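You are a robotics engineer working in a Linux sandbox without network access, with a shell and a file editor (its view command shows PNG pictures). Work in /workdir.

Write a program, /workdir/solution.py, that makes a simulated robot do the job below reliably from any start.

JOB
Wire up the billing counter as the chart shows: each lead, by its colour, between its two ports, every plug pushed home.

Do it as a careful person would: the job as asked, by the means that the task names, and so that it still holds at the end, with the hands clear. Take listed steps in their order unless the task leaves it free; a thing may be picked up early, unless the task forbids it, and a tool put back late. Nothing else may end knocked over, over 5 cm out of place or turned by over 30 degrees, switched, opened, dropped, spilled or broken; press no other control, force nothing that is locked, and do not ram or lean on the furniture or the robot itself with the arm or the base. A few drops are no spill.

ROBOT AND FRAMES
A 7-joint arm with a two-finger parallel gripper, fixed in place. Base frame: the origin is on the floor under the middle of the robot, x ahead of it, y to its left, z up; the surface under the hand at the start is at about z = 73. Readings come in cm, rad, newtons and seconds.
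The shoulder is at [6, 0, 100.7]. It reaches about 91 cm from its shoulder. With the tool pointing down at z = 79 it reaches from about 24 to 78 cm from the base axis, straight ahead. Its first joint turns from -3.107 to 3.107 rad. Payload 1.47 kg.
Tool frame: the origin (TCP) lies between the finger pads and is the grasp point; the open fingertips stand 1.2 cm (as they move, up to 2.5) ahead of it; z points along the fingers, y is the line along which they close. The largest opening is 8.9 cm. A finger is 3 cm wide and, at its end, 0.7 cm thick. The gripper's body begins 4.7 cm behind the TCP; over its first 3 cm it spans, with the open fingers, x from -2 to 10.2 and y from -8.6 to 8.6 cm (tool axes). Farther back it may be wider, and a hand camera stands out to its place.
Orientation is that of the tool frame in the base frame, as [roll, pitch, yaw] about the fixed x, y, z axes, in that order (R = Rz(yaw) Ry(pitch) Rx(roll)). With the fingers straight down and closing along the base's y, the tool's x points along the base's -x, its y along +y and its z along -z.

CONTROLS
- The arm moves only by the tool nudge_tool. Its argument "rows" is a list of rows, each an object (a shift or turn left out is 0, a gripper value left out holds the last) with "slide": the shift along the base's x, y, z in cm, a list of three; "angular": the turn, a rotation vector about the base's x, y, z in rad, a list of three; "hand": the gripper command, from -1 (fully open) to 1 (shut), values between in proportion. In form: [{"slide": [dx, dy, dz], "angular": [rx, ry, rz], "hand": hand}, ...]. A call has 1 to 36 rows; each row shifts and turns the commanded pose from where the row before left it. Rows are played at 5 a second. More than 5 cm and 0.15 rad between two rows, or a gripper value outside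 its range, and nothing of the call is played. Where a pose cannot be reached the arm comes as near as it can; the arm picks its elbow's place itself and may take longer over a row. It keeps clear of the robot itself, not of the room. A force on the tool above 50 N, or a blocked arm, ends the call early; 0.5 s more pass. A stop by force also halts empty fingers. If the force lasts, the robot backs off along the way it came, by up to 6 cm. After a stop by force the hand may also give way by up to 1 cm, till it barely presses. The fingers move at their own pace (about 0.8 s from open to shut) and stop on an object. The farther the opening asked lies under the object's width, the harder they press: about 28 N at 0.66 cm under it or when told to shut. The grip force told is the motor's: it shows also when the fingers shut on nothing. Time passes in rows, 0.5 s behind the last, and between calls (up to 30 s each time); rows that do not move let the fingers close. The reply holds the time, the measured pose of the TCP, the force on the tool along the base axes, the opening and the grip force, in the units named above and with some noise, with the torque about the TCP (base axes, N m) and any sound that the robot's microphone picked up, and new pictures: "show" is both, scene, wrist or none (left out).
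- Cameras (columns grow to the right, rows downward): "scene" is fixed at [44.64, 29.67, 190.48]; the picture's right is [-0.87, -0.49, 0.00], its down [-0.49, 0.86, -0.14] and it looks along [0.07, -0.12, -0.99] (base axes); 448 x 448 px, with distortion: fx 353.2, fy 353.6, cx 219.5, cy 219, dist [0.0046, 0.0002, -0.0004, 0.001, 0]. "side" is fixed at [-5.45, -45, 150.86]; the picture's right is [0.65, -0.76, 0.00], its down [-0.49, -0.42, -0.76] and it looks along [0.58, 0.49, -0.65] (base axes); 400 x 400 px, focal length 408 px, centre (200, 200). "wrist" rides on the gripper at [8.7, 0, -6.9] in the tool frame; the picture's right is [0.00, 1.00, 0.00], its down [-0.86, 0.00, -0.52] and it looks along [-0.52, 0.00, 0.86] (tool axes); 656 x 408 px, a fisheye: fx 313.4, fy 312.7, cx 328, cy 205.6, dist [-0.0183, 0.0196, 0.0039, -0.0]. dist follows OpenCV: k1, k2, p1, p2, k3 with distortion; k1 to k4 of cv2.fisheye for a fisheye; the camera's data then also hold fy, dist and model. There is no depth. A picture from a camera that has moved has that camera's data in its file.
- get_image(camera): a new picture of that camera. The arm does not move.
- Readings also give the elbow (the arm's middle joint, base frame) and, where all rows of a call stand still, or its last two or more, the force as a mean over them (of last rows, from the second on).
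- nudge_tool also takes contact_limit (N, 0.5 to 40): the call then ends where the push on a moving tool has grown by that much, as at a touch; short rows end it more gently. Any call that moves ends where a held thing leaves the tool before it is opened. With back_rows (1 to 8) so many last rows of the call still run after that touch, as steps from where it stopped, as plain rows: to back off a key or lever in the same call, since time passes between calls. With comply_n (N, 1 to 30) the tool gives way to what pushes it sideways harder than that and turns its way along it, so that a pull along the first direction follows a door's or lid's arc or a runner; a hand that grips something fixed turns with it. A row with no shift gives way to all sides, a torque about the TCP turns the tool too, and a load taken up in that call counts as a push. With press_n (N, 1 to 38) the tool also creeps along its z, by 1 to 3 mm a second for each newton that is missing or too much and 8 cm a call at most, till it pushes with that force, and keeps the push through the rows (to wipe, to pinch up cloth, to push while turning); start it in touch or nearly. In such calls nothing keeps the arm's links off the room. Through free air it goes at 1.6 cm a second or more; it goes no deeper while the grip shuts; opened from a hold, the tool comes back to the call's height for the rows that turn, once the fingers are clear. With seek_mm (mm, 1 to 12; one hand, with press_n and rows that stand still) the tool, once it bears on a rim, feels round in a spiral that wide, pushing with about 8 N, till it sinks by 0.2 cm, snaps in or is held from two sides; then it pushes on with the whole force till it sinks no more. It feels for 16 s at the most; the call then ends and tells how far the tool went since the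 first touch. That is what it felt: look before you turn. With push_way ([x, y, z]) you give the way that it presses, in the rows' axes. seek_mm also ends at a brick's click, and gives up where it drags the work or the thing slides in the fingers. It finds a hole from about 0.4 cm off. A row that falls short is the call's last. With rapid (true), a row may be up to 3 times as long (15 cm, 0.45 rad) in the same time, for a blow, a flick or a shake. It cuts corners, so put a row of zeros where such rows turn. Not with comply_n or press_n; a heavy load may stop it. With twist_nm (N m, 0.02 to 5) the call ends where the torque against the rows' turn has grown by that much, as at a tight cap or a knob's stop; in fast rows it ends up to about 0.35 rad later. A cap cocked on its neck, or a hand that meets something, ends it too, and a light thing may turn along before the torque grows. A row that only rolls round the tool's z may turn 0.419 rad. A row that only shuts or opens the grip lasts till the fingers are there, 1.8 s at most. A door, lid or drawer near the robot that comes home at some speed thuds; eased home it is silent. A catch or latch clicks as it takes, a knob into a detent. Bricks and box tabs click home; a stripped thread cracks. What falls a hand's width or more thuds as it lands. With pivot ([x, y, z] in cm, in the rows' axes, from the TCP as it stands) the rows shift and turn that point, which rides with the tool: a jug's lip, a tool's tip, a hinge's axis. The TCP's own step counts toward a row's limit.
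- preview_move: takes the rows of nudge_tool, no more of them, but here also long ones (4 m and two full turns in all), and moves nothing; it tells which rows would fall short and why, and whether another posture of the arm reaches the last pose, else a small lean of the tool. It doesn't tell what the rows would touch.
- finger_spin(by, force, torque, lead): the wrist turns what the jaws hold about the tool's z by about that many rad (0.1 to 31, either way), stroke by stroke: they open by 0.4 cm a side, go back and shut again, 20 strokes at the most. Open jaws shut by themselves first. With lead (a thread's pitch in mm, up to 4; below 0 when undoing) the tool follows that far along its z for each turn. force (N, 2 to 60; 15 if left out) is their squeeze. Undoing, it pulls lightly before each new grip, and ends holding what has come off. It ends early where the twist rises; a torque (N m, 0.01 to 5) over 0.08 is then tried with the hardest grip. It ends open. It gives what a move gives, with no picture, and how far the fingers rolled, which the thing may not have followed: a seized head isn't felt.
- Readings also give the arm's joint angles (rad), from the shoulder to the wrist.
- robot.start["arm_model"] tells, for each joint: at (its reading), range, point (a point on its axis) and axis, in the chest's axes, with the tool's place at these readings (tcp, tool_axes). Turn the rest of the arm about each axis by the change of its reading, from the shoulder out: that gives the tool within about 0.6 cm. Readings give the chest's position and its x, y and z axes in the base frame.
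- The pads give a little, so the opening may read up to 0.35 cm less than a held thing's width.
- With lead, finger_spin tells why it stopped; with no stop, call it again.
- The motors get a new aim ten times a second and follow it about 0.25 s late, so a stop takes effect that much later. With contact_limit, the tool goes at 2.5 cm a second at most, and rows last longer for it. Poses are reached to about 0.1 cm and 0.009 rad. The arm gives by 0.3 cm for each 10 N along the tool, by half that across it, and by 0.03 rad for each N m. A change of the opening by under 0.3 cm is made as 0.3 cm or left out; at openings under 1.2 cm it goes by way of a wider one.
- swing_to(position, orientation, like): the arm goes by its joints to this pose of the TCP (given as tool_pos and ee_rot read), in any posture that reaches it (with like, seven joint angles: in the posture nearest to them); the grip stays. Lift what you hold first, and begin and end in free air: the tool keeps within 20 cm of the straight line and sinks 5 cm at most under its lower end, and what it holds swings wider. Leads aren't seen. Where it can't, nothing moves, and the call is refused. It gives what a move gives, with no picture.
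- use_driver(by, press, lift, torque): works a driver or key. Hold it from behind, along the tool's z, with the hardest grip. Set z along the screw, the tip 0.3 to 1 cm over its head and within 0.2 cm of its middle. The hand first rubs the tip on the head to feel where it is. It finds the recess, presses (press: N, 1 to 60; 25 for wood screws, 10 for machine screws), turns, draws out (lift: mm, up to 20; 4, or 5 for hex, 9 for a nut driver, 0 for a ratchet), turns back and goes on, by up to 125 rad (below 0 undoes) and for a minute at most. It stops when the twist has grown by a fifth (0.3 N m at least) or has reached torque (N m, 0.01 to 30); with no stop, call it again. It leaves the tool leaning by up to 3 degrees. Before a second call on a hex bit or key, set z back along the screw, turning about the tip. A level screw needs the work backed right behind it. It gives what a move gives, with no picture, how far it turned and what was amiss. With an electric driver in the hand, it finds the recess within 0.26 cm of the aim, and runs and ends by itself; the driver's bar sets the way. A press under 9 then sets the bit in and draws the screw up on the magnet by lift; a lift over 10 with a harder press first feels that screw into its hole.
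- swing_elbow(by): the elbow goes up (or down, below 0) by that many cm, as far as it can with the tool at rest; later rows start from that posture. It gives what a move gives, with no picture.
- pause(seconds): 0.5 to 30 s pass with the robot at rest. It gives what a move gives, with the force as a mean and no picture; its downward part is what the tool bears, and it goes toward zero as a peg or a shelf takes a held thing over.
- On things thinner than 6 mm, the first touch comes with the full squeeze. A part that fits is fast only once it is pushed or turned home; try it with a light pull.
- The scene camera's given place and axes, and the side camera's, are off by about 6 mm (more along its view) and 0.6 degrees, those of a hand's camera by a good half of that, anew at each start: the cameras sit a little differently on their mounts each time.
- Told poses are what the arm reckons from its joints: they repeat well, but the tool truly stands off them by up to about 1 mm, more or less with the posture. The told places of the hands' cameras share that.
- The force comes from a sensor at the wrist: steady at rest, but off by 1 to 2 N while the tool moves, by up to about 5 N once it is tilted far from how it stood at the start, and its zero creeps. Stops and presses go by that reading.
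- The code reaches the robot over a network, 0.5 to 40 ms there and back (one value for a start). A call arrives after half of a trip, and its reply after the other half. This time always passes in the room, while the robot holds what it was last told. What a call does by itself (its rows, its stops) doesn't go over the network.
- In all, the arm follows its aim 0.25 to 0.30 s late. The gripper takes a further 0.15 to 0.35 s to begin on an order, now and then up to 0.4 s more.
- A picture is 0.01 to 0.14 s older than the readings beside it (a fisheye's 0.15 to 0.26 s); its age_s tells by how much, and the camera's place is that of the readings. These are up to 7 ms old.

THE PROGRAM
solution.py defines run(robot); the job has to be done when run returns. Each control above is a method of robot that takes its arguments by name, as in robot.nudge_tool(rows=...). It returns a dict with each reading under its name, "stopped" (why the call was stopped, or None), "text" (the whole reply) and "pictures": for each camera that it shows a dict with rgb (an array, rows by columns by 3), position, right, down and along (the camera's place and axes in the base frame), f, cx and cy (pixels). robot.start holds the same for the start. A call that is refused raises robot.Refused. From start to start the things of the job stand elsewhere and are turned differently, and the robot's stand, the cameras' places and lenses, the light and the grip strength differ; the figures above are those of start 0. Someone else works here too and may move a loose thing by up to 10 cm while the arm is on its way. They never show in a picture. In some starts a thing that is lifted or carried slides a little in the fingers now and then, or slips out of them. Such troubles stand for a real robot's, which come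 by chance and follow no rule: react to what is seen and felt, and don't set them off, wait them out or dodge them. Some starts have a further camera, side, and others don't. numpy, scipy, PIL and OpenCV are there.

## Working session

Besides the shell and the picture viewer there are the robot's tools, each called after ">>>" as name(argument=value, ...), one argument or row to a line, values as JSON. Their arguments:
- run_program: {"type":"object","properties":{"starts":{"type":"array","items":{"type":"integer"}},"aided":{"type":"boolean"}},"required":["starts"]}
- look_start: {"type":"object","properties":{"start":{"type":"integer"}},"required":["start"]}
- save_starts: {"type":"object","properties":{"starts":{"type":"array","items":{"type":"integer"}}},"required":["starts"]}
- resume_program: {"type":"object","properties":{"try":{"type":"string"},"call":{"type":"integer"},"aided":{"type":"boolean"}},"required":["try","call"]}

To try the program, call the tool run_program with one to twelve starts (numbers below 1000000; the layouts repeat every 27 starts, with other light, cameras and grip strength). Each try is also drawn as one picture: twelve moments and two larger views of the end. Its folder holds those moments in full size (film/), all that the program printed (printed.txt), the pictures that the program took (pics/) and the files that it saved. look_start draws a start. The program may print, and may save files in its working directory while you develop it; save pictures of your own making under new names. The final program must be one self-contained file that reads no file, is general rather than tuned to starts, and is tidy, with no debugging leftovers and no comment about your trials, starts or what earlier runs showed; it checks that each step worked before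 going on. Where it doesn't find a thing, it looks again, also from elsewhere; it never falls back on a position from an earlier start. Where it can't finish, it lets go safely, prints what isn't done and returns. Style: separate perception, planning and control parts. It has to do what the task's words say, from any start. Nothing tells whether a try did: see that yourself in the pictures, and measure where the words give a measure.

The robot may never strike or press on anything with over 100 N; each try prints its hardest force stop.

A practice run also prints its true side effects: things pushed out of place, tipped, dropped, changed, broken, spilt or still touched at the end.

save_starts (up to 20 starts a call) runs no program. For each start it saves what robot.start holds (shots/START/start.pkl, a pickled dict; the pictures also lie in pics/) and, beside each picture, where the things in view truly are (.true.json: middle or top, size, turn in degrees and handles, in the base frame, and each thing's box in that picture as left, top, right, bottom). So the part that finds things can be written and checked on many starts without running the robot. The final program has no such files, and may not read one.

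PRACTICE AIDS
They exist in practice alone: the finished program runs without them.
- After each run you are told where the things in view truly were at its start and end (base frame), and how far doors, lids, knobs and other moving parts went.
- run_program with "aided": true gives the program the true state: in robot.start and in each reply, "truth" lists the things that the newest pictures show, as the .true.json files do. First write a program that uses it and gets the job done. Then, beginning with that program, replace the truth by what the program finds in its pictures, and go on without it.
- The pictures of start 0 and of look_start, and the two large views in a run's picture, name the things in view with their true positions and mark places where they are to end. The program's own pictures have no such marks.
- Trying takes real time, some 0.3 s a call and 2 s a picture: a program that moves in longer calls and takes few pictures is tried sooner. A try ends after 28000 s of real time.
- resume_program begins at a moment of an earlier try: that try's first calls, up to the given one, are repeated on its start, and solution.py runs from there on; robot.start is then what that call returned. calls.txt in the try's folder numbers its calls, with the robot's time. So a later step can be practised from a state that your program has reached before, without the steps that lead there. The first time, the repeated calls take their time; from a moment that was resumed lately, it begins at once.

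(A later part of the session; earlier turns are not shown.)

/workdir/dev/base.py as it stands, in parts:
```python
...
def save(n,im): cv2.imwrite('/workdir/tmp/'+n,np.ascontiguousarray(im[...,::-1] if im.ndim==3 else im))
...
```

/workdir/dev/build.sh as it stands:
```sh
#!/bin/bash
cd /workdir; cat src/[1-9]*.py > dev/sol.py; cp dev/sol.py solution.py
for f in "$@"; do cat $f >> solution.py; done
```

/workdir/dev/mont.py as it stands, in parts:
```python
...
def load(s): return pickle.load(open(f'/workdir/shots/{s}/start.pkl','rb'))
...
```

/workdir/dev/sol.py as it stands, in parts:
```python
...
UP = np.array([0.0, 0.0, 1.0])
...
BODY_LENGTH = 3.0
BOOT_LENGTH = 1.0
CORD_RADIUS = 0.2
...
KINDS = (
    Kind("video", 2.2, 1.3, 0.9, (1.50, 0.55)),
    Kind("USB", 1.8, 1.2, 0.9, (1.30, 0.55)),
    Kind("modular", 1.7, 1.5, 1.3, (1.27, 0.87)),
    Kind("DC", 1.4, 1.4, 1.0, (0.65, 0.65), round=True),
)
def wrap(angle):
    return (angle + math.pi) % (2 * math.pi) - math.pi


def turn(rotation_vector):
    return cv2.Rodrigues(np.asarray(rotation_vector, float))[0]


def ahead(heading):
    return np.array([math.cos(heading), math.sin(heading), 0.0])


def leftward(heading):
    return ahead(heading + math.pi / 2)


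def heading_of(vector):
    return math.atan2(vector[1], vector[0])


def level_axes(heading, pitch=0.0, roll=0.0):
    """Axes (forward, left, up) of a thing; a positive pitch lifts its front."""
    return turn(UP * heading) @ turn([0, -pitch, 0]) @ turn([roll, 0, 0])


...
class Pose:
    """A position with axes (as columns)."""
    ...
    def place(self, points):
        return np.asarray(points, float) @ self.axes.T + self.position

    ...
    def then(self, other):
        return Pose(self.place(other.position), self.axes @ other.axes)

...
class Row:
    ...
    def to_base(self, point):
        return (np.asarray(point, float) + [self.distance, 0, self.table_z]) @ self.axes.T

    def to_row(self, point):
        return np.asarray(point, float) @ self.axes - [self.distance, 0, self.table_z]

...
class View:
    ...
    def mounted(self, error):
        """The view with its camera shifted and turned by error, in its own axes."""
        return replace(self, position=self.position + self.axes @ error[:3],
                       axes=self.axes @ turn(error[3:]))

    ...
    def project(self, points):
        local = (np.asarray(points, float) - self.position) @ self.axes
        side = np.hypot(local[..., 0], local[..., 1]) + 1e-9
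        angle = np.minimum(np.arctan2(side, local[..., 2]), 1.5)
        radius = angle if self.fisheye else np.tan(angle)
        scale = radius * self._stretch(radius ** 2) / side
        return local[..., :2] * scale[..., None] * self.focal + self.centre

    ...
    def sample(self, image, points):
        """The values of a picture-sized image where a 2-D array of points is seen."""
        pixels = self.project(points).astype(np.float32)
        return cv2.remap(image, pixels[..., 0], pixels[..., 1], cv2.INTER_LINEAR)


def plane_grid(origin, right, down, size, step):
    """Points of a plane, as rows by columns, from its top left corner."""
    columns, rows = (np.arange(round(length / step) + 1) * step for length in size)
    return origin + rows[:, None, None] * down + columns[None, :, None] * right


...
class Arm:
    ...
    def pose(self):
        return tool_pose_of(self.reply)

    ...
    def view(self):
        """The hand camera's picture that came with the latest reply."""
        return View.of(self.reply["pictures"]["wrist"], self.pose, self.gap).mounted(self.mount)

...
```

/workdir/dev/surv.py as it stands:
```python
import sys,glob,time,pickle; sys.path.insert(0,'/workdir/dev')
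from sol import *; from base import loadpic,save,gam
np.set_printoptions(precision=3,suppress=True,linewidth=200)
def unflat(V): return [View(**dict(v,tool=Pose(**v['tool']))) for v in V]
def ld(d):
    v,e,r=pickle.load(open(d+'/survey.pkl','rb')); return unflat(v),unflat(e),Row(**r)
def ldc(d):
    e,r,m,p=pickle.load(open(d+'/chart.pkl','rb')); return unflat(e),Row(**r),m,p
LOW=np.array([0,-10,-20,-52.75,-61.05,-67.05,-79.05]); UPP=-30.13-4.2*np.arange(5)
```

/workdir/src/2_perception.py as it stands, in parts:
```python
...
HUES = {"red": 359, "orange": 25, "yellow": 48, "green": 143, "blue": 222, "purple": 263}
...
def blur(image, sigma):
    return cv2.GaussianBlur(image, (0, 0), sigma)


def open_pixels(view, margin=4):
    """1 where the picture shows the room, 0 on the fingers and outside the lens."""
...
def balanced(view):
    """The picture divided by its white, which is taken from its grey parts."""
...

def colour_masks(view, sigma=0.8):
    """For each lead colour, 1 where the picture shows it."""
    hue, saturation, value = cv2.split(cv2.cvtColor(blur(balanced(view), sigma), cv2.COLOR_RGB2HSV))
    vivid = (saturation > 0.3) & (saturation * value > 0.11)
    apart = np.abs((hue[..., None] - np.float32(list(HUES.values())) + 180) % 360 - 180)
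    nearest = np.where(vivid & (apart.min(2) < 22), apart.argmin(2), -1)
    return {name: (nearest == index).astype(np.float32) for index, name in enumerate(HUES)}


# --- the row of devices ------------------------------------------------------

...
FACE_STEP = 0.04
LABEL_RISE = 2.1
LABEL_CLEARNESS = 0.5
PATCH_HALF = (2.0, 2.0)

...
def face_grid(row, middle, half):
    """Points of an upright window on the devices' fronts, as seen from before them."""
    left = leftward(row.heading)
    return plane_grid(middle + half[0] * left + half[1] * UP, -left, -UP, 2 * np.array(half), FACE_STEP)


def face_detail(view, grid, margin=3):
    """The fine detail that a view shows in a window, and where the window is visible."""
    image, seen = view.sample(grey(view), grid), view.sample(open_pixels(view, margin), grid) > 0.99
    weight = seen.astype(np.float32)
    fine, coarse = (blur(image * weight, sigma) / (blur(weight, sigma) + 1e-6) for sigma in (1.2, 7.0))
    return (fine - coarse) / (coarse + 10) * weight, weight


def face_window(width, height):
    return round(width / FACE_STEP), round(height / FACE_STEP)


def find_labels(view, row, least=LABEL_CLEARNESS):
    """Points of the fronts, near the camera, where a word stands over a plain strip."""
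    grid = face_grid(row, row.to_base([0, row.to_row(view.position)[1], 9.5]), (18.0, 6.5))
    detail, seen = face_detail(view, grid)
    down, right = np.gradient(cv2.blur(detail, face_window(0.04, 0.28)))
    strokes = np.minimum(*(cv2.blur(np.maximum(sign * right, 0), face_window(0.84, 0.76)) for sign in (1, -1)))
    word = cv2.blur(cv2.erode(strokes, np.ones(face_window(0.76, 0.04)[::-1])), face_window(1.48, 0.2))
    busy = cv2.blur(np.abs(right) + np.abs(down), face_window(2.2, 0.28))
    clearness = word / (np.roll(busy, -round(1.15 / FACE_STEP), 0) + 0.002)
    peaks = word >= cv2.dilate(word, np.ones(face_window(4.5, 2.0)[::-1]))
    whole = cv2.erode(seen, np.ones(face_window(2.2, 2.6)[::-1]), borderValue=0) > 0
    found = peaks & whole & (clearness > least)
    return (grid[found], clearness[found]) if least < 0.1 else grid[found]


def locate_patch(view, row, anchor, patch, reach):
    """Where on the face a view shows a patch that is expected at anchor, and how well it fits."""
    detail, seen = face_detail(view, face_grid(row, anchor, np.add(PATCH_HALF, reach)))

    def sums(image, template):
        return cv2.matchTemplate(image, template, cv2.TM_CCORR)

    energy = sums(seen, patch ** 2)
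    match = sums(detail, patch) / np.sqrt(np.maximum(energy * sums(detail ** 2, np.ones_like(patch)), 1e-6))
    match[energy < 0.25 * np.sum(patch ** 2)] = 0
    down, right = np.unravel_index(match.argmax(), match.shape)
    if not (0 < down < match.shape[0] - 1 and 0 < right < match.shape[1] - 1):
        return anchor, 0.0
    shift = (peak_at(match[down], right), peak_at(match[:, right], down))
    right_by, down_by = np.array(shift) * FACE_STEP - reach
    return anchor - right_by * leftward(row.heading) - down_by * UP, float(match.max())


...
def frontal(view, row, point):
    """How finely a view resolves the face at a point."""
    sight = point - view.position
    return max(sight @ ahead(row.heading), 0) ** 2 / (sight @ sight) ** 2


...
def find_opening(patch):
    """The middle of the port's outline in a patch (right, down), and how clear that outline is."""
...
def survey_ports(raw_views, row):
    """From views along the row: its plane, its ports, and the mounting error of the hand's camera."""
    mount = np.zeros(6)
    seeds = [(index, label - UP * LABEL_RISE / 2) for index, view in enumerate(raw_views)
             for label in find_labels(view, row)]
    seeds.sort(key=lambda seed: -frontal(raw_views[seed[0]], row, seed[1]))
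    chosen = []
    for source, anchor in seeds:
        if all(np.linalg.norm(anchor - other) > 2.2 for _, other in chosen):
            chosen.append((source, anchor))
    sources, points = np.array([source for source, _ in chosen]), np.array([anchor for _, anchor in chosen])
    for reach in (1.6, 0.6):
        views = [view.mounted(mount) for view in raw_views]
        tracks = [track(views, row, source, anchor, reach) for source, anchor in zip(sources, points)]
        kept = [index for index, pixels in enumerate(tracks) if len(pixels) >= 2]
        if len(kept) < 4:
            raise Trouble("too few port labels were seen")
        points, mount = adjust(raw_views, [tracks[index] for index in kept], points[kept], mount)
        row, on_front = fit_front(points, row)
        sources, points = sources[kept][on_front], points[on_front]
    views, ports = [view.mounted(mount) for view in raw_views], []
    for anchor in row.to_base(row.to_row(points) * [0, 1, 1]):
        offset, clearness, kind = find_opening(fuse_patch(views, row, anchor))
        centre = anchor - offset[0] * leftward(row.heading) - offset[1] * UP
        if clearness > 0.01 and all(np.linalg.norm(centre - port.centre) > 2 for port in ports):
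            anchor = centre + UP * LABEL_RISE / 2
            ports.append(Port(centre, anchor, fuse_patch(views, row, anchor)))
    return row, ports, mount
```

```bash
cd /workdir; cat > dev/t_lab.py <<'E'
from surv import *
out=[]
for s in (5,6,10,11,8):
    d=f'/workdir/runs/012_start{s}'
    V,E,row=ld(d); _,r2,m,P=ldc(d)
    loc=np.array([r2.to_row(p['centre']) for p in P]); top=loc[loc[:,2]>9]
    cand=[(np.sum(np.abs(loc[:,1,None]-(o+np.r_[LOW,UPP])).min(1)<0.5),o) for o in (loc[:,1,None]-np.r_[LOW,UPP]).ravel()]
    o=max(cand)[1]
    tr=r2.to_base([[0,o+y,6.15] for y in LOW]+[[0,o+y,12.55] for y in UPP]); t=[]; f=[]
    for v in V:
        pts,c=find_labels(v,row,0.05)
        px=v.mounted(m).project(tr)
        for p,k in zip(pts,c):
            if k<0.5: continue
            patch=face_detail(v,face_grid(row,p-UP*1.05,PATCH_HALF))[0]
            cl=find_opening(patch)[1]
            dd=np.linalg.norm(px-v.project(p),axis=1)
            if dd.min()>14 and cl>0.016:
                im=gam(v.sample(v.rgb,face_grid(row,p-UP*1.05,(3.,3.)))); q=row.to_row(p)
                cv2.putText(im,f'{q[1]-o:.0f},{q[2]:.1f} {k:.1f} {cl:.3f}',(2,12),0,0.4,(255,255,0)); out.append(im)
out+=[out[0]*0]*(-len(out)%10)
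save('s.png',np.vstack([np.hstack(out[i:i+10]) for i in range(0,len(out),10)]))
E
cd dev; python t_lab.py
```

```text
(no output)
```

View /workdir/tmp/s.png

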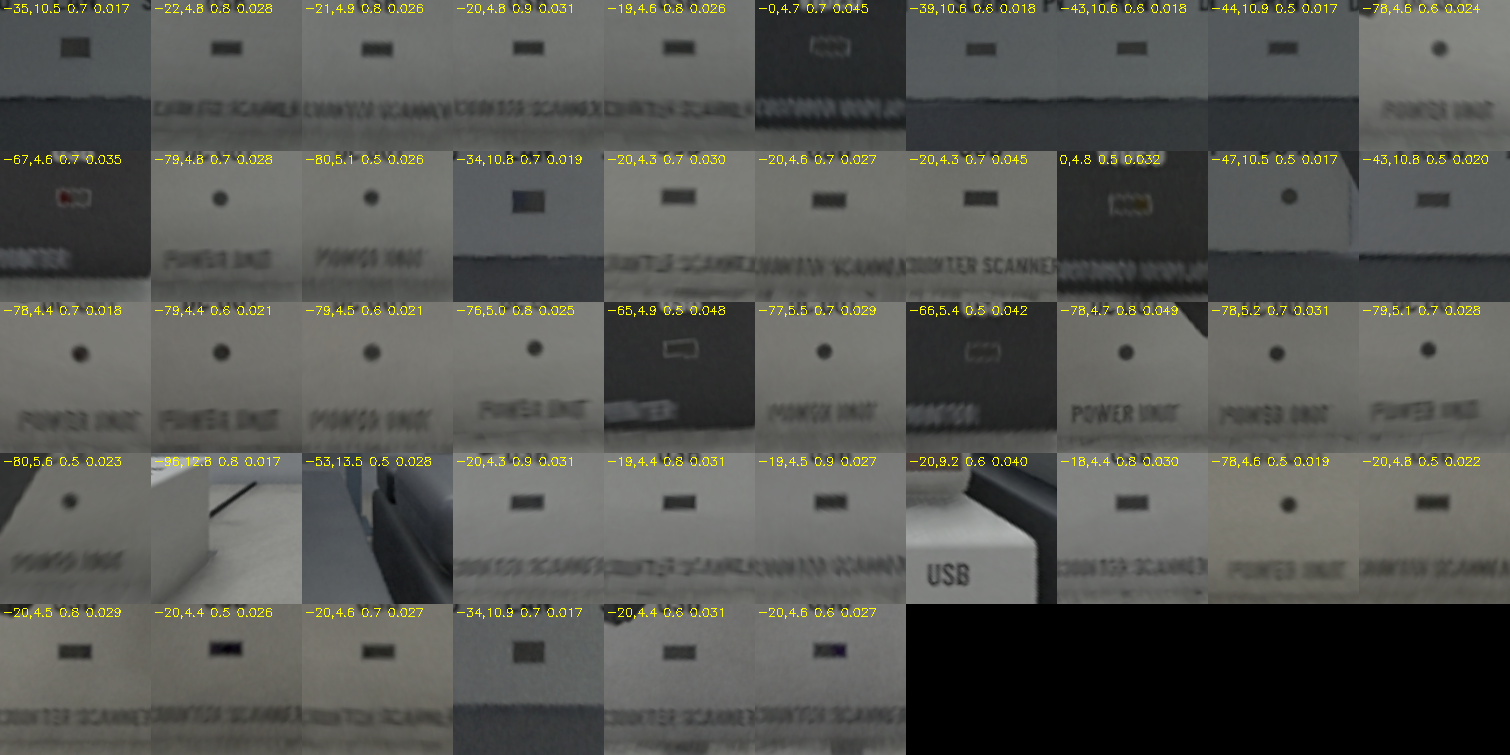

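```bash
cd /workdir; python - <<'E'
s=open('src/2_perception.py').read()
a=s.index("def find_labels"); b=s.index("def locate_patch")
s=s[:a]+'''def find_labels(view, row):
    """Places near the camera where a word stands over a port: (clearness, point midway between them)."""
    grid = face_grid(row, row.to_base([0, row.to_row(view.position)[1], 9.5]), (18.0, 6.5))
    detail, seen = face_detail(view, grid)
    down, right = np.gradient(cv2.blur(detail, face_window(0.04, 0.28)))
    strokes = np.minimum(*(cv2.blur(np.maximum(sign * right, 0), face_window(0.84, 0.76)) for sign in (1, -1)))
    word = cv2.blur(cv2.erode(strokes, np.ones(face_window(0.76, 0.04)[::-1])), face_window(1.48, 0.2))
    busy = cv2.blur(np.abs(right) + np.abs(down), face_window(2.2, 0.28))
    clearness = word / (np.roll(busy, -round(1.15 / FACE_STEP), 0) + 0.002)
    peaks = word >= cv2.dilate(word, np.ones(face_window(4.5, 5.0)[::-1]))
    whole = cv2.erode(seen, np.ones(face_window(2.0, 2.2)[::-1]), borderValue=0) > 0
    found = peaks & whole & (clearness > 0.55)
    return [(float(clear), anchor) for clear, anchor in zip(clearness[found], grid[found] - UP * LABEL_RISE / 2)
            if find_opening(face_detail(view, face_grid(row, anchor, PATCH_HALF))[0])[1] > 0.016]


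'''+s[b:]
s=s.replace("LABEL_CLEARNESS = 0.5\n","")
a=s.index("    seeds = [(index, label"); b=s.index("    sources, points = np.array")
s=s[:a]+'''    seeds = [(clearness * frontal(view, row, anchor), index, anchor) for index, view in enumerate(raw_views)
             for clearness, anchor in find_labels(view, row)]
    chosen = []
    for _, source, anchor in sorted(seeds, key=lambda seed: -seed[0]):
        if all(np.linalg.norm(anchor - other) > 2.8 for _, other in chosen):
            chosen.append((source, anchor))
'''+s[b:]
s=s.replace("if clearness > 0.01 and all(np.linalg.norm(centre - port.centre) > 2 for port in ports):","if clearness > 0.02 and all(np.linalg.norm(centre - port.centre) > 3.3 for port in ports):")
s+='''

# --- the chart -------------------------------------------------------------------

CHART_STEP = 0.1


def read_chart(view, row):
    """The colours at the chart's sockets, as (upper tier, lower tier) from left to right, or None."""
    left = leftward(row.heading)
    corner = row.to_base([20.0, row.to_row(view.position)[1] + 36.0, 54.0])
    grid = plane_grid(corner, -left, -UP, (72.0, 32.0), CHART_STEP)
    seen = view.sample(open_pixels(view), grid)
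    paper = cv2.blur(view.sample(np.float32(balanced(view).min(2) > 0.6), grid), (41, 41)) > 0.3
    sockets = []
    for colour, mask in colour_masks(view).items():
        bulk = cv2.blur(blur(view.sample(mask, grid) * seen, 2.0), (17, 11))
        peaks = paper & (bulk >= cv2.dilate(bulk, np.ones((31, 31)))) & (bulk > 0.3)
        blobs, count = ndimage.label(cv2.dilate(np.uint8(peaks), np.ones((21, 21))))
        places = ndimage.center_of_mass(peaks, blobs, range(1, count + 1))
        ranked = sorted(places, key=lambda place: -bulk[round(place[0]), round(place[1])])
        sockets += [(down, right, colour, round(float(bulk[round(down), round(right)]),2)) for down, right in ranked[:3]]
    return sockets, view.sample(view.rgb, grid)
'''
open('src/2_perception.py','w').write(s)
E
bash dev/build.sh; cat > dev/t_chart.py <<'E'
from surv import *
out=[]
for s in range(12):
    d=f'/workdir/runs/012_start{s}'
    E,row,m,P=ldc(d)
    S,im=read_chart(E[-1],row); im=gam(im)
    for dn,rt,c,b in S: cv2.putText(im,f'{c[0]}{b}',(int(rt),int(dn)),0,0.4,(0,0,0)); cv2.circle(im,(int(rt),int(dn)),3,(255,255,255))
    out.append(im)
    V,_,r0=ld(d); t=time.time(); r,ports,m=survey_ports(V,r0); print(s,len(ports),m,round(time.time()-t,1))
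save('s.png',np.vstack([np.hstack(out[i:i+3]) for i in range(0,12,3)]))
E
cd dev; python t_chart.py
```

```text
0 12 [-0.112 -0.047  0.39  -0.002 -0.001  0.011] 5.7
1 10 [ 0.226 -0.063  0.005 -0.     0.002 -0.003] 3.7
2 11 [ 0.054  0.005  0.17  -0.     0.002 -0.002] 5.0
3 12 [ 0.157  0.071 -0.52  -0.003 -0.002  0.003] 6.3
4 12 [-0.027  0.173 -0.303  0.001  0.002  0.004] 5.7
5 12 [ 0.108  0.067 -1.044  0.002  0.011 -0.004] 6.6
6 12 [-0.215  0.173  0.487 -0.002  0.    -0.004] 5.9
7 11 [-0.155  0.134  0.327  0.005  0.     0.003] 5.1
8 11 [ 0.128 -0.066  0.051  0.001  0.006 -0.   ] 5.0
9 11 [-0.217  0.114 -0.048  0.005  0.     0.002] 4.8
10 12 [-0.056  0.156 -0.432  0.002 -0.001 -0.001] 6.5
11 11 [ 0.005 -0.175  0.167 -0.    -0.002 -0.   ] 5.3
```

View /workdir/tmp/s.png

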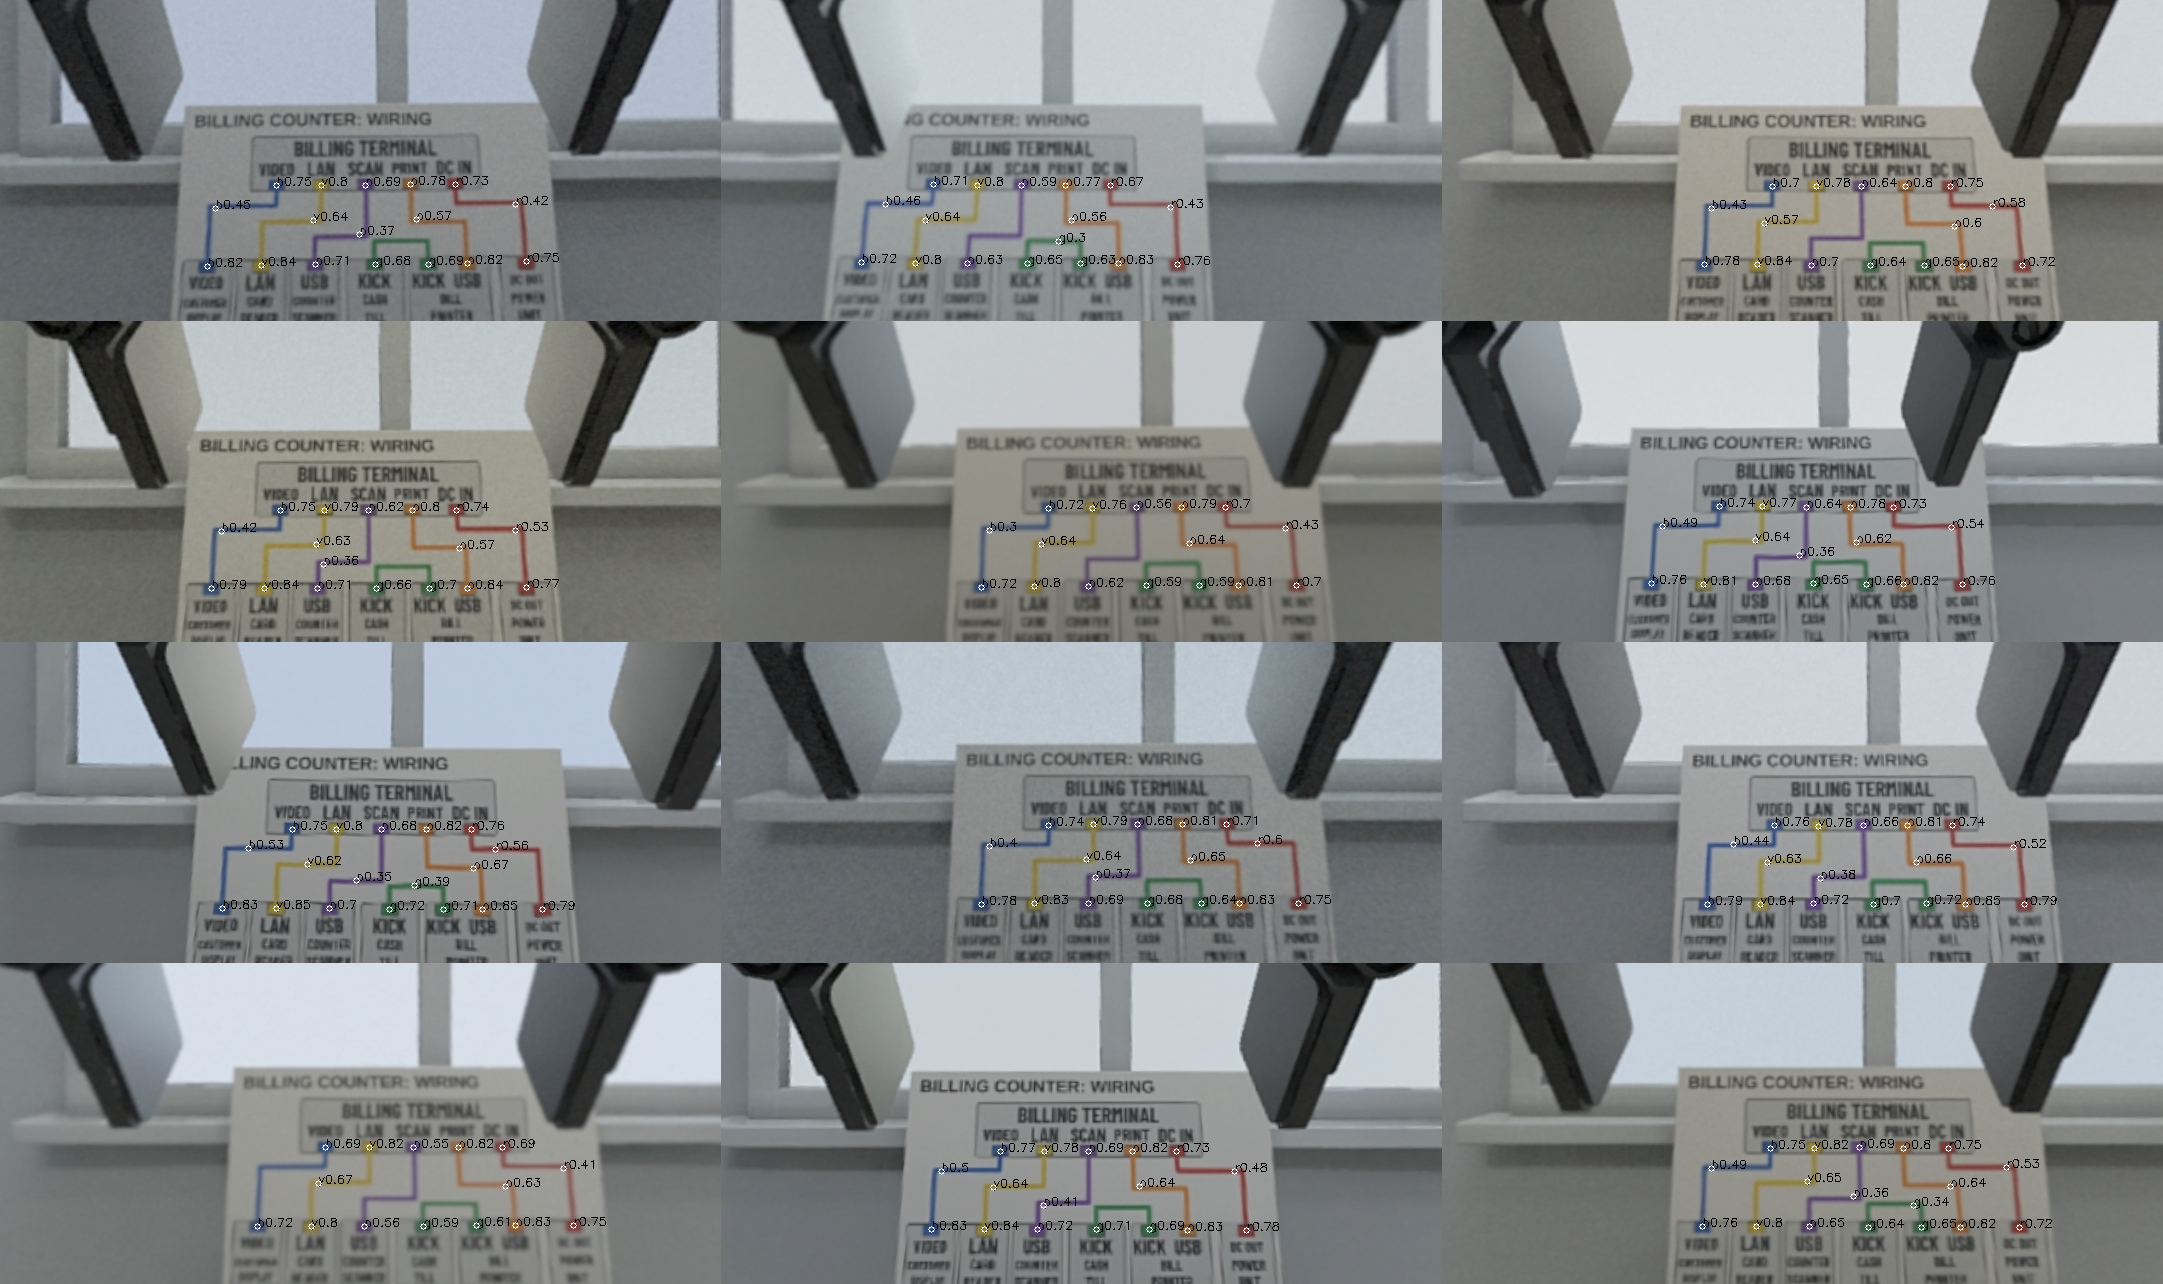

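```bash
cd /workdir; python - <<'E'
s=open('src/2_perception.py').read()
a=s.index("def colour_masks"); b=s.index("# --- the row of devices")
s=s[:a]+'''class Colours:
    """Which lead colour each pixel of a view shows, and how strongly."""

    def __init__(self, view):
        self.view = view
        self.image = balanced(view)
        hue, saturation, value = cv2.split(cv2.cvtColor(blur(self.image, 1.0), cv2.COLOR_RGB2HSV))
        apart = np.abs((hue[..., None] - np.float32(list(HUES.values())) + 180) % 360 - 180)
        vivid = (saturation > 0.28) & (saturation * value > 0.08) & (apart.min(2) < 24)
        self.index = np.where(vivid, apart.argmin(2), -1)
        self.chroma = np.ptp(blur(self.image, 0.6), axis=2)
        self.open = open_pixels(view)

    def mask(self, colour):
        return np.float32(self.index == list(HUES).index(colour))

    def others(self, colour):
        return np.float32(self.index >= 0) - self.mask(colour)

    def cover(self, colour):
        """How much of each pixel the colour covers, from 0 to 1."""
        chroma = self.chroma * cv2.dilate(self.mask(colour), np.ones((3, 3))) * (1 - self.others(colour))
        full = np.maximum(blur(cv2.dilate(blur(chroma, 0.7), np.ones((5, 5))), 0.7), 0.1)
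        return np.clip(2 * chroma / full - 0.5, 0, 1)


'''+s[b:]
a=s.index("def read_chart")
s=s[:a]+'''def read_chart(view, row):
    """The colours of the chart's sockets, as (upper tier, lower tier) from left to right, or None."""
    corner = row.to_base([20.0, row.to_row(view.position)[1] + 36.0, 50.0])
    grid = plane_grid(corner, -leftward(row.heading), -UP, (72.0, 30.0), CHART_STEP)
    colours = Colours(view)
    paper = cv2.blur(view.sample(np.float32(colours.image.min(2) > 0.45), grid), (41, 41)) > 0.3
    sockets = []
    for colour in HUES:
        bulk = cv2.blur(blur(view.sample(colours.cover(colour) * colours.open, grid), 2.0), (17, 11)) * paper
        ends = []
        while len(ends) < 2 and bulk.max() > 0.3:
            down, right = np.unravel_index(bulk.argmax(), bulk.shape)
            ends.append((right, down, colour))
            cv2.circle(bulk, (int(right), int(down)), 25, 0, -1)
        if len(ends) == 1:
            return None
        sockets += ends
    if not sockets:
        return None
    heights = np.array([down for _, down, _ in sockets]) * CHART_STEP
    upper, lower = heights < heights.min() + 1.2, heights > heights.max() - 1.2
    if np.any(upper == lower):
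        return None
    return tuple([colour for _, _, colour in sorted(itertools.compress(sockets, tier))] for tier in (upper, lower))


# --- plugs -------------------------------------------------------------------------

EDGE_RADIUS = 0.16


@dataclass(frozen=True, eq=False)
class Plug:
    """A plug; its pose lies in the middle of its body, with x towards the nose."""
    colour: str
    kind: Kind
    pose: Pose
    fit: float = 1.0

    @property
    def heading(self):
        return heading_of(self.pose.axes[:, 0])

    def corners(self, margin=0.0):
        half = np.array([BODY_LENGTH, self.kind.width, self.kind.height]) / 2 + margin
        return self.pose.place(half * np.array(list(itertools.product((-1, 1), repeat=3))))


def segment_distance(points, start, end):
    """How far 2-D points are from a segment, and how far along it they lie (0 to 1)."""
    run, offset = end - start, points - start
    part = np.clip(offset @ run / (run @ run + 1e-12), 0, 1)
    return np.hypot(offset[:, 0] - part * run[0], offset[:, 1] - part * run[1]), part


class Window:
    """The part of a view around a plug, flattened, to compare the plug's colour with its model."""

    def __init__(self, colours, plug, gripped=False):
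        view, sight = colours.view, plug.pose.position - colours.view.position
        distance = np.linalg.norm(sight)
        side = np.cross(sight, view.axes[:, 1])
        axes = np.column_stack([side, np.cross(sight, side), sight])
        self.camera = Pose(view.position, axes / np.linalg.norm(axes, axis=0))
        self.step = max(1 / view.focal[0], 0.06 / distance)
        offsets = np.arange(-3.6 / distance, 3.6 / distance, self.step)
        flat = np.stack(np.meshgrid(offsets, offsets), -1)
        rays = self.camera.place(np.dstack([flat, np.ones(flat.shape[:2])]))
        usable = 1 - cv2.dilate(colours.others(plug.colour), np.ones((3, 3)))
        keep = view.sample(usable if gripped else usable * colours.open, rays) > 0.9
        keep &= np.linalg.norm(flat, axis=2) < 3.6 / distance
        self.points = flat[keep].astype(np.float32)
        self.cover = view.sample(colours.cover(plug.colour), rays)[keep]
        self.body_pixels = 4.0 / (distance * self.step) ** 2

    def distance_to(self, plug):
        """How many pixels each point lies outside the outline of the plug's body, boot and first bit of cord."""
        tail = plug.pose.place([[-BODY_LENGTH / 2 - back, 0, 0] for back in (0.0, BOOT_LENGTH - 0.2, BOOT_LENGTH + 0.8)])
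        local = self.camera.local(np.vstack([plug.corners(-EDGE_RADIUS), tail]))
        flat, depth = np.float32(local[:, :2] / local[:, 2:]), local[:, 2]
        hull = cv2.convexHull(flat[:8])[:, 0]
        edges = list(zip(hull, np.roll(hull, -1, 0)))
        inside = np.all([(self.points - a) @ np.float32([a[1] - b[1], b[0] - a[0]]) > 0 for a, b in edges], 0)
        body = np.min([segment_distance(self.points, a, b)[0] for a, b in edges], 0) * ~inside
        boot, part = segment_distance(self.points, flat[8], flat[9])
        cord = segment_distance(self.points, flat[9], flat[10])[0]
        return np.minimum.reduce([body - EDGE_RADIUS / depth[:8].mean(), boot - (0.42 - 0.12 * part) / depth[8],
                                  cord - CORD_RADIUS / depth[9]]) / self.step

    def misfit(self, plug):
        return np.clip(0.5 - self.distance_to(plug) / 2, 0, 1) - self.cover

    def agreement(self, plug):
        """1 if the colour fills the plug's outline and nothing around it."""
        distance = self.distance_to(plug)
        near = distance < 0.25 * math.sqrt(self.body_pixels)
        model = np.clip(0.5 - distance / 2, 0, 1)
        return float(1 - np.abs(model - self.cover)[near].sum() / max(model.sum(), self.body_pixels))


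def fit_plug(windows, plug, freedom):
    """The pose near a plug's that best matches the windows.

    freedom tells how far the plug may be expected to be shifted along, and turned about, its own axes.
    """
    freedom = np.array(freedom, float)
    free = freedom > 0

    def moved(values):
        change = np.zeros(6)
        change[free] = values * freedom[free]
        return replace(plug, pose=plug.pose.then(Pose(change[:3], turn(change[3:]))))

    def misfit(values):
        return np.concatenate([window.misfit(moved(values - 1)) for window in windows] + [0.7 * (values - 1)])

    best = moved(least_squares(misfit, np.ones(free.sum()), diff_step=0.01, loss="soft_l1", f_scale=0.4,
                               max_nfev=15, ftol=1e-4, xtol=1e-3).x - 1)
    return replace(best, fit=float(np.mean([window.agreement(best) for window in windows])))


def lying(colour, kind, point, heading, table_z, on_side=False):
    height = table_z + (kind.width if on_side else kind.height) / 2
    return Plug(colour, kind, Pose(np.array([point[0], point[1], height]), level_axes(heading, 0, on_side * math.pi / 2)))


def outline_pixels(view, plug, margin):
    mask = np.zeros(view.rgb.shape[:2], np.float32)
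    return cv2.fillConvexPoly(mask, cv2.convexHull(np.round(view.project(plug.corners(margin))).astype(np.int32)), 1)


def find_plugs(colours, row, colour, kind, seated):
    """The loose plugs of one colour that a view shows on the counter, best first."""
    view, step = colours.view, 0.1
    corner = row.to_base([0.5, row.to_row(view.position)[1] + 45.0, 0.8])
    grid = plane_grid(corner, -leftward(row.heading), -ahead(row.heading), (90.0, 45.0), step)
    cover = colours.cover(colour) * colours.open
    for plug in seated:
        cover *= 1 - outline_pixels(view, plug, 0.3)
    plugs = []
    for _ in range(4):
        bulk = blur(view.sample(cover, grid), 0.55 / step)
        if bulk.max() < 0.55:
            break
        point = grid[np.unravel_index(bulk.argmax(), bulk.shape)]
        guesses = [lying(colour, kind, point, heading, row.table_z) for heading in np.arange(16) * math.pi / 8]
        window = Window(colours, guesses[0])
        first = min(guesses, key=lambda guess: np.sum(window.misfit(guess) ** 2))
        plug = max((fit_plug([window], lying(colour, kind, point, first.heading + flip, row.table_z), (1, 1, 0, 0, 0, 0.5))
                    for flip in (0, math.pi)), key=lambda found: found.fit)
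        cover *= (1 - outline_pixels(view, plug, 0.3)) * (1 - outline_pixels(view, first, -0.2))
        if plug.fit > 0.6 and all(np.linalg.norm(plug.pose.position - other.pose.position) > 1.3 for other in plugs):
            plugs.append(plug)
    return sorted(plugs, key=lambda plug: -plug.fit)
'''
open('src/2_perception.py','w').write(s)
E
bash dev/build.sh; head -c 600 shots/0/pics/*scene.true.json 2>/dev/null || ls shots/0; cat > dev/t_plug.py <<'E'
from surv import *
import json
K=dict(blue=KINDS[0],purple=KINDS[1],orange=KINDS[1],yellow=KINDS[2],green=KINDS[2],red=KINDS[3])
def truth(s):
    T={}
    for f in glob.glob(f'/workdir/shots/{s}/**/*.true.json',recursive=True):
        d=json.load(open(f)); d=d if isinstance(d,list) else d['things']
        for t in d:
            if 'plug' in t['name']: T[tuple(t['middle'])]=t
    return list(T.values())
def draw(im,v,p,k=1):
    c=v.project(p.corners())*k
    cv2.polylines(im,[cv2.convexHull(np.int32(np.round(c*16+8*(k-1))))],True,(255,255,255),1,cv2.LINE_AA,4)
    a,b=np.int32(v.project(p.pose.place([[0,0,0],[2.4,0,0]]))*k); cv2.line(im,tuple(a.tolist()),tuple(b.tolist()),(0,0,0),1)
if __name__=='__main__':
  out=[]
  for s in range(12):
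    d=f'/workdir/runs/012_start{s}'
    E,row,m,P=ldc(d); T=truth(s); print(s,read_chart(E[-1],row)==(['blue','yellow','purple','orange','red'],['blue','yellow','purple','green','green','orange','red']),end=' ')
    errs=[];fits=[];t=time.time()
    for v in E[:2]:
        v=v.mounted(m); C=Colours(v); im=gam(v.rgb)
        for c in HUES:
            for p in find_plugs(C,row,c,K[c],[]):
                draw(im,v,p); fits.append(p.fit)
                tt=[t_ for t_ in T if t_['name'].startswith(c)]
                if tt and abs(row.to_row(p.pose.position)[1]-row.to_row(v.position)[1])<25:
                    mid=p.pose.place([(p.kind.nose-1)/2,0,0]); t_=min(tt,key=lambda t_:np.linalg.norm(mid-t_['middle']))
                    errs.append([*((mid-t_['middle'])@p.pose.axes)[:2],math.degrees(wrap(p.heading-math.radians(t_['turn_deg']+90)))])
        out.append(im[::-1,::-1])
    errs=np.array(errs); print(len(fits),'fit',np.sort(fits)[:3].round(2),'mean',errs.mean(0).round(2),'max',np.abs(errs).max(0).round(2),round(time.time()-t,1))
  save('s.png',np.vstack([np.hstack(out[i:i+3]) for i in range(0,12,3)]))
E
cd dev; python t_plug.py
```

```text
{"time_s": 0.0, "things": [{"name": "yellow lead", "centre": [34.6, 40.2, 73.4], "corners": [[25.4, 39.7, 73.2], [27.7, 34.6, 73.3], [45.8, 41.4, 73.8], [44.3, 47.9, 73.7]], "top_z": 73.8, "box": [191, 301, 254, 331]}, {"name": "yellow plug", "centre": [46.5, 48.9, 73.7], "size": [1.7, 1.5, 5.3], "yaw": -66.0, "tilt": 90, "foot_top_z": [73.0, 74.5], "box": [174, 318, 191, 325]}, {"name": "yellow plug", "centre": [48.0, 42.4, 73.8], "size": [1.7, 1.5, 5.3], "yaw": -64.0, "tilt": 90, "foot_top_z": [73.0, 74.5], "box": [181, 298, 197, 304]}, {"name": "blue lead", "centre": [42.4, 34.3, 73.3], "coTraceback (most recent call last):
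  File "/workdir/dev/t_plug.py", line 19, in <module>
    E,row,m,P=ldc(d); T=truth(s); print(s,read_chart(E[-1],row)==(['blue','yellow','purple','orange','red'],['blue','yellow','purple','green','green','orange','red']),end=' ')
                        ~~~~~^^^
  File "/workdir/dev/t_plug.py", line 9, in truth
    if 'plug' in t['name']: T[tuple(t['middle'])]=t
                                    ~^^^^^^^^^^
KeyError: 'middle'
```

```bash
cd /workdir/dev; sed -i "s/\['middle'\]/['centre']/g; s/turn_deg/yaw/" t_plug.py; python t_plug.py
```

```text
0 False 20 fit [0.8  0.81 0.81] mean [ 0.01 -0.02 16.13] max [  0.24   0.14 175.76] 2.8
1 False 20 fit [0.75 0.76 0.77] mean [-0.01  0.14  0.16] max [0.07 0.2  1.72] 3.0
2 True 21 fit [0.74 0.77 0.78] mean [ 0.03 -0.01  0.11] max [0.09 0.08 1.36] 3.0
3 True 19 fit [0.79 0.79 0.8 ] mean [-0.05  0.03  0.29] max [0.1  0.09 1.2 ] 2.5
4 False 20 fit [0.75 0.77 0.77] mean [ 0.04 -0.09  0.25] max [0.09 0.18 1.48] 3.1
5 False 19 fit [0.8  0.8  0.81] mean [-0.02 -0.09 -0.17] max [0.11 0.22 2.6 ] 3.2
6 True 20 fit [0.66 0.8  0.8 ] mean [ 0.12  0.07 -0.  ] max [0.18 0.21 1.15] 2.8
7 False 20 fit [0.77 0.79 0.8 ] mean [0.15 0.05 0.07] max [0.22 0.14 1.38] 2.8
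8 True 20 fit [0.72 0.77 0.79] mean [ 0.17 -0.05  0.5 ] max [0.25 0.15 1.53] 2.8
9 False 20 fit [0.73 0.75 0.78] mean [-0.04 -0.1   0.21] max [0.21 0.2  1.5 ] 3.1
10 True 21 fit [0.74 0.78 0.8 ] mean [-0.09 -0.08 -0.2 ] max [0.19 0.22 0.62] 2.6
11 False 23 fit [0.78 0.79 0.8 ] mean [-0.03 -0.06  0.64] max [0.13 0.17 1.48] 3.0
```

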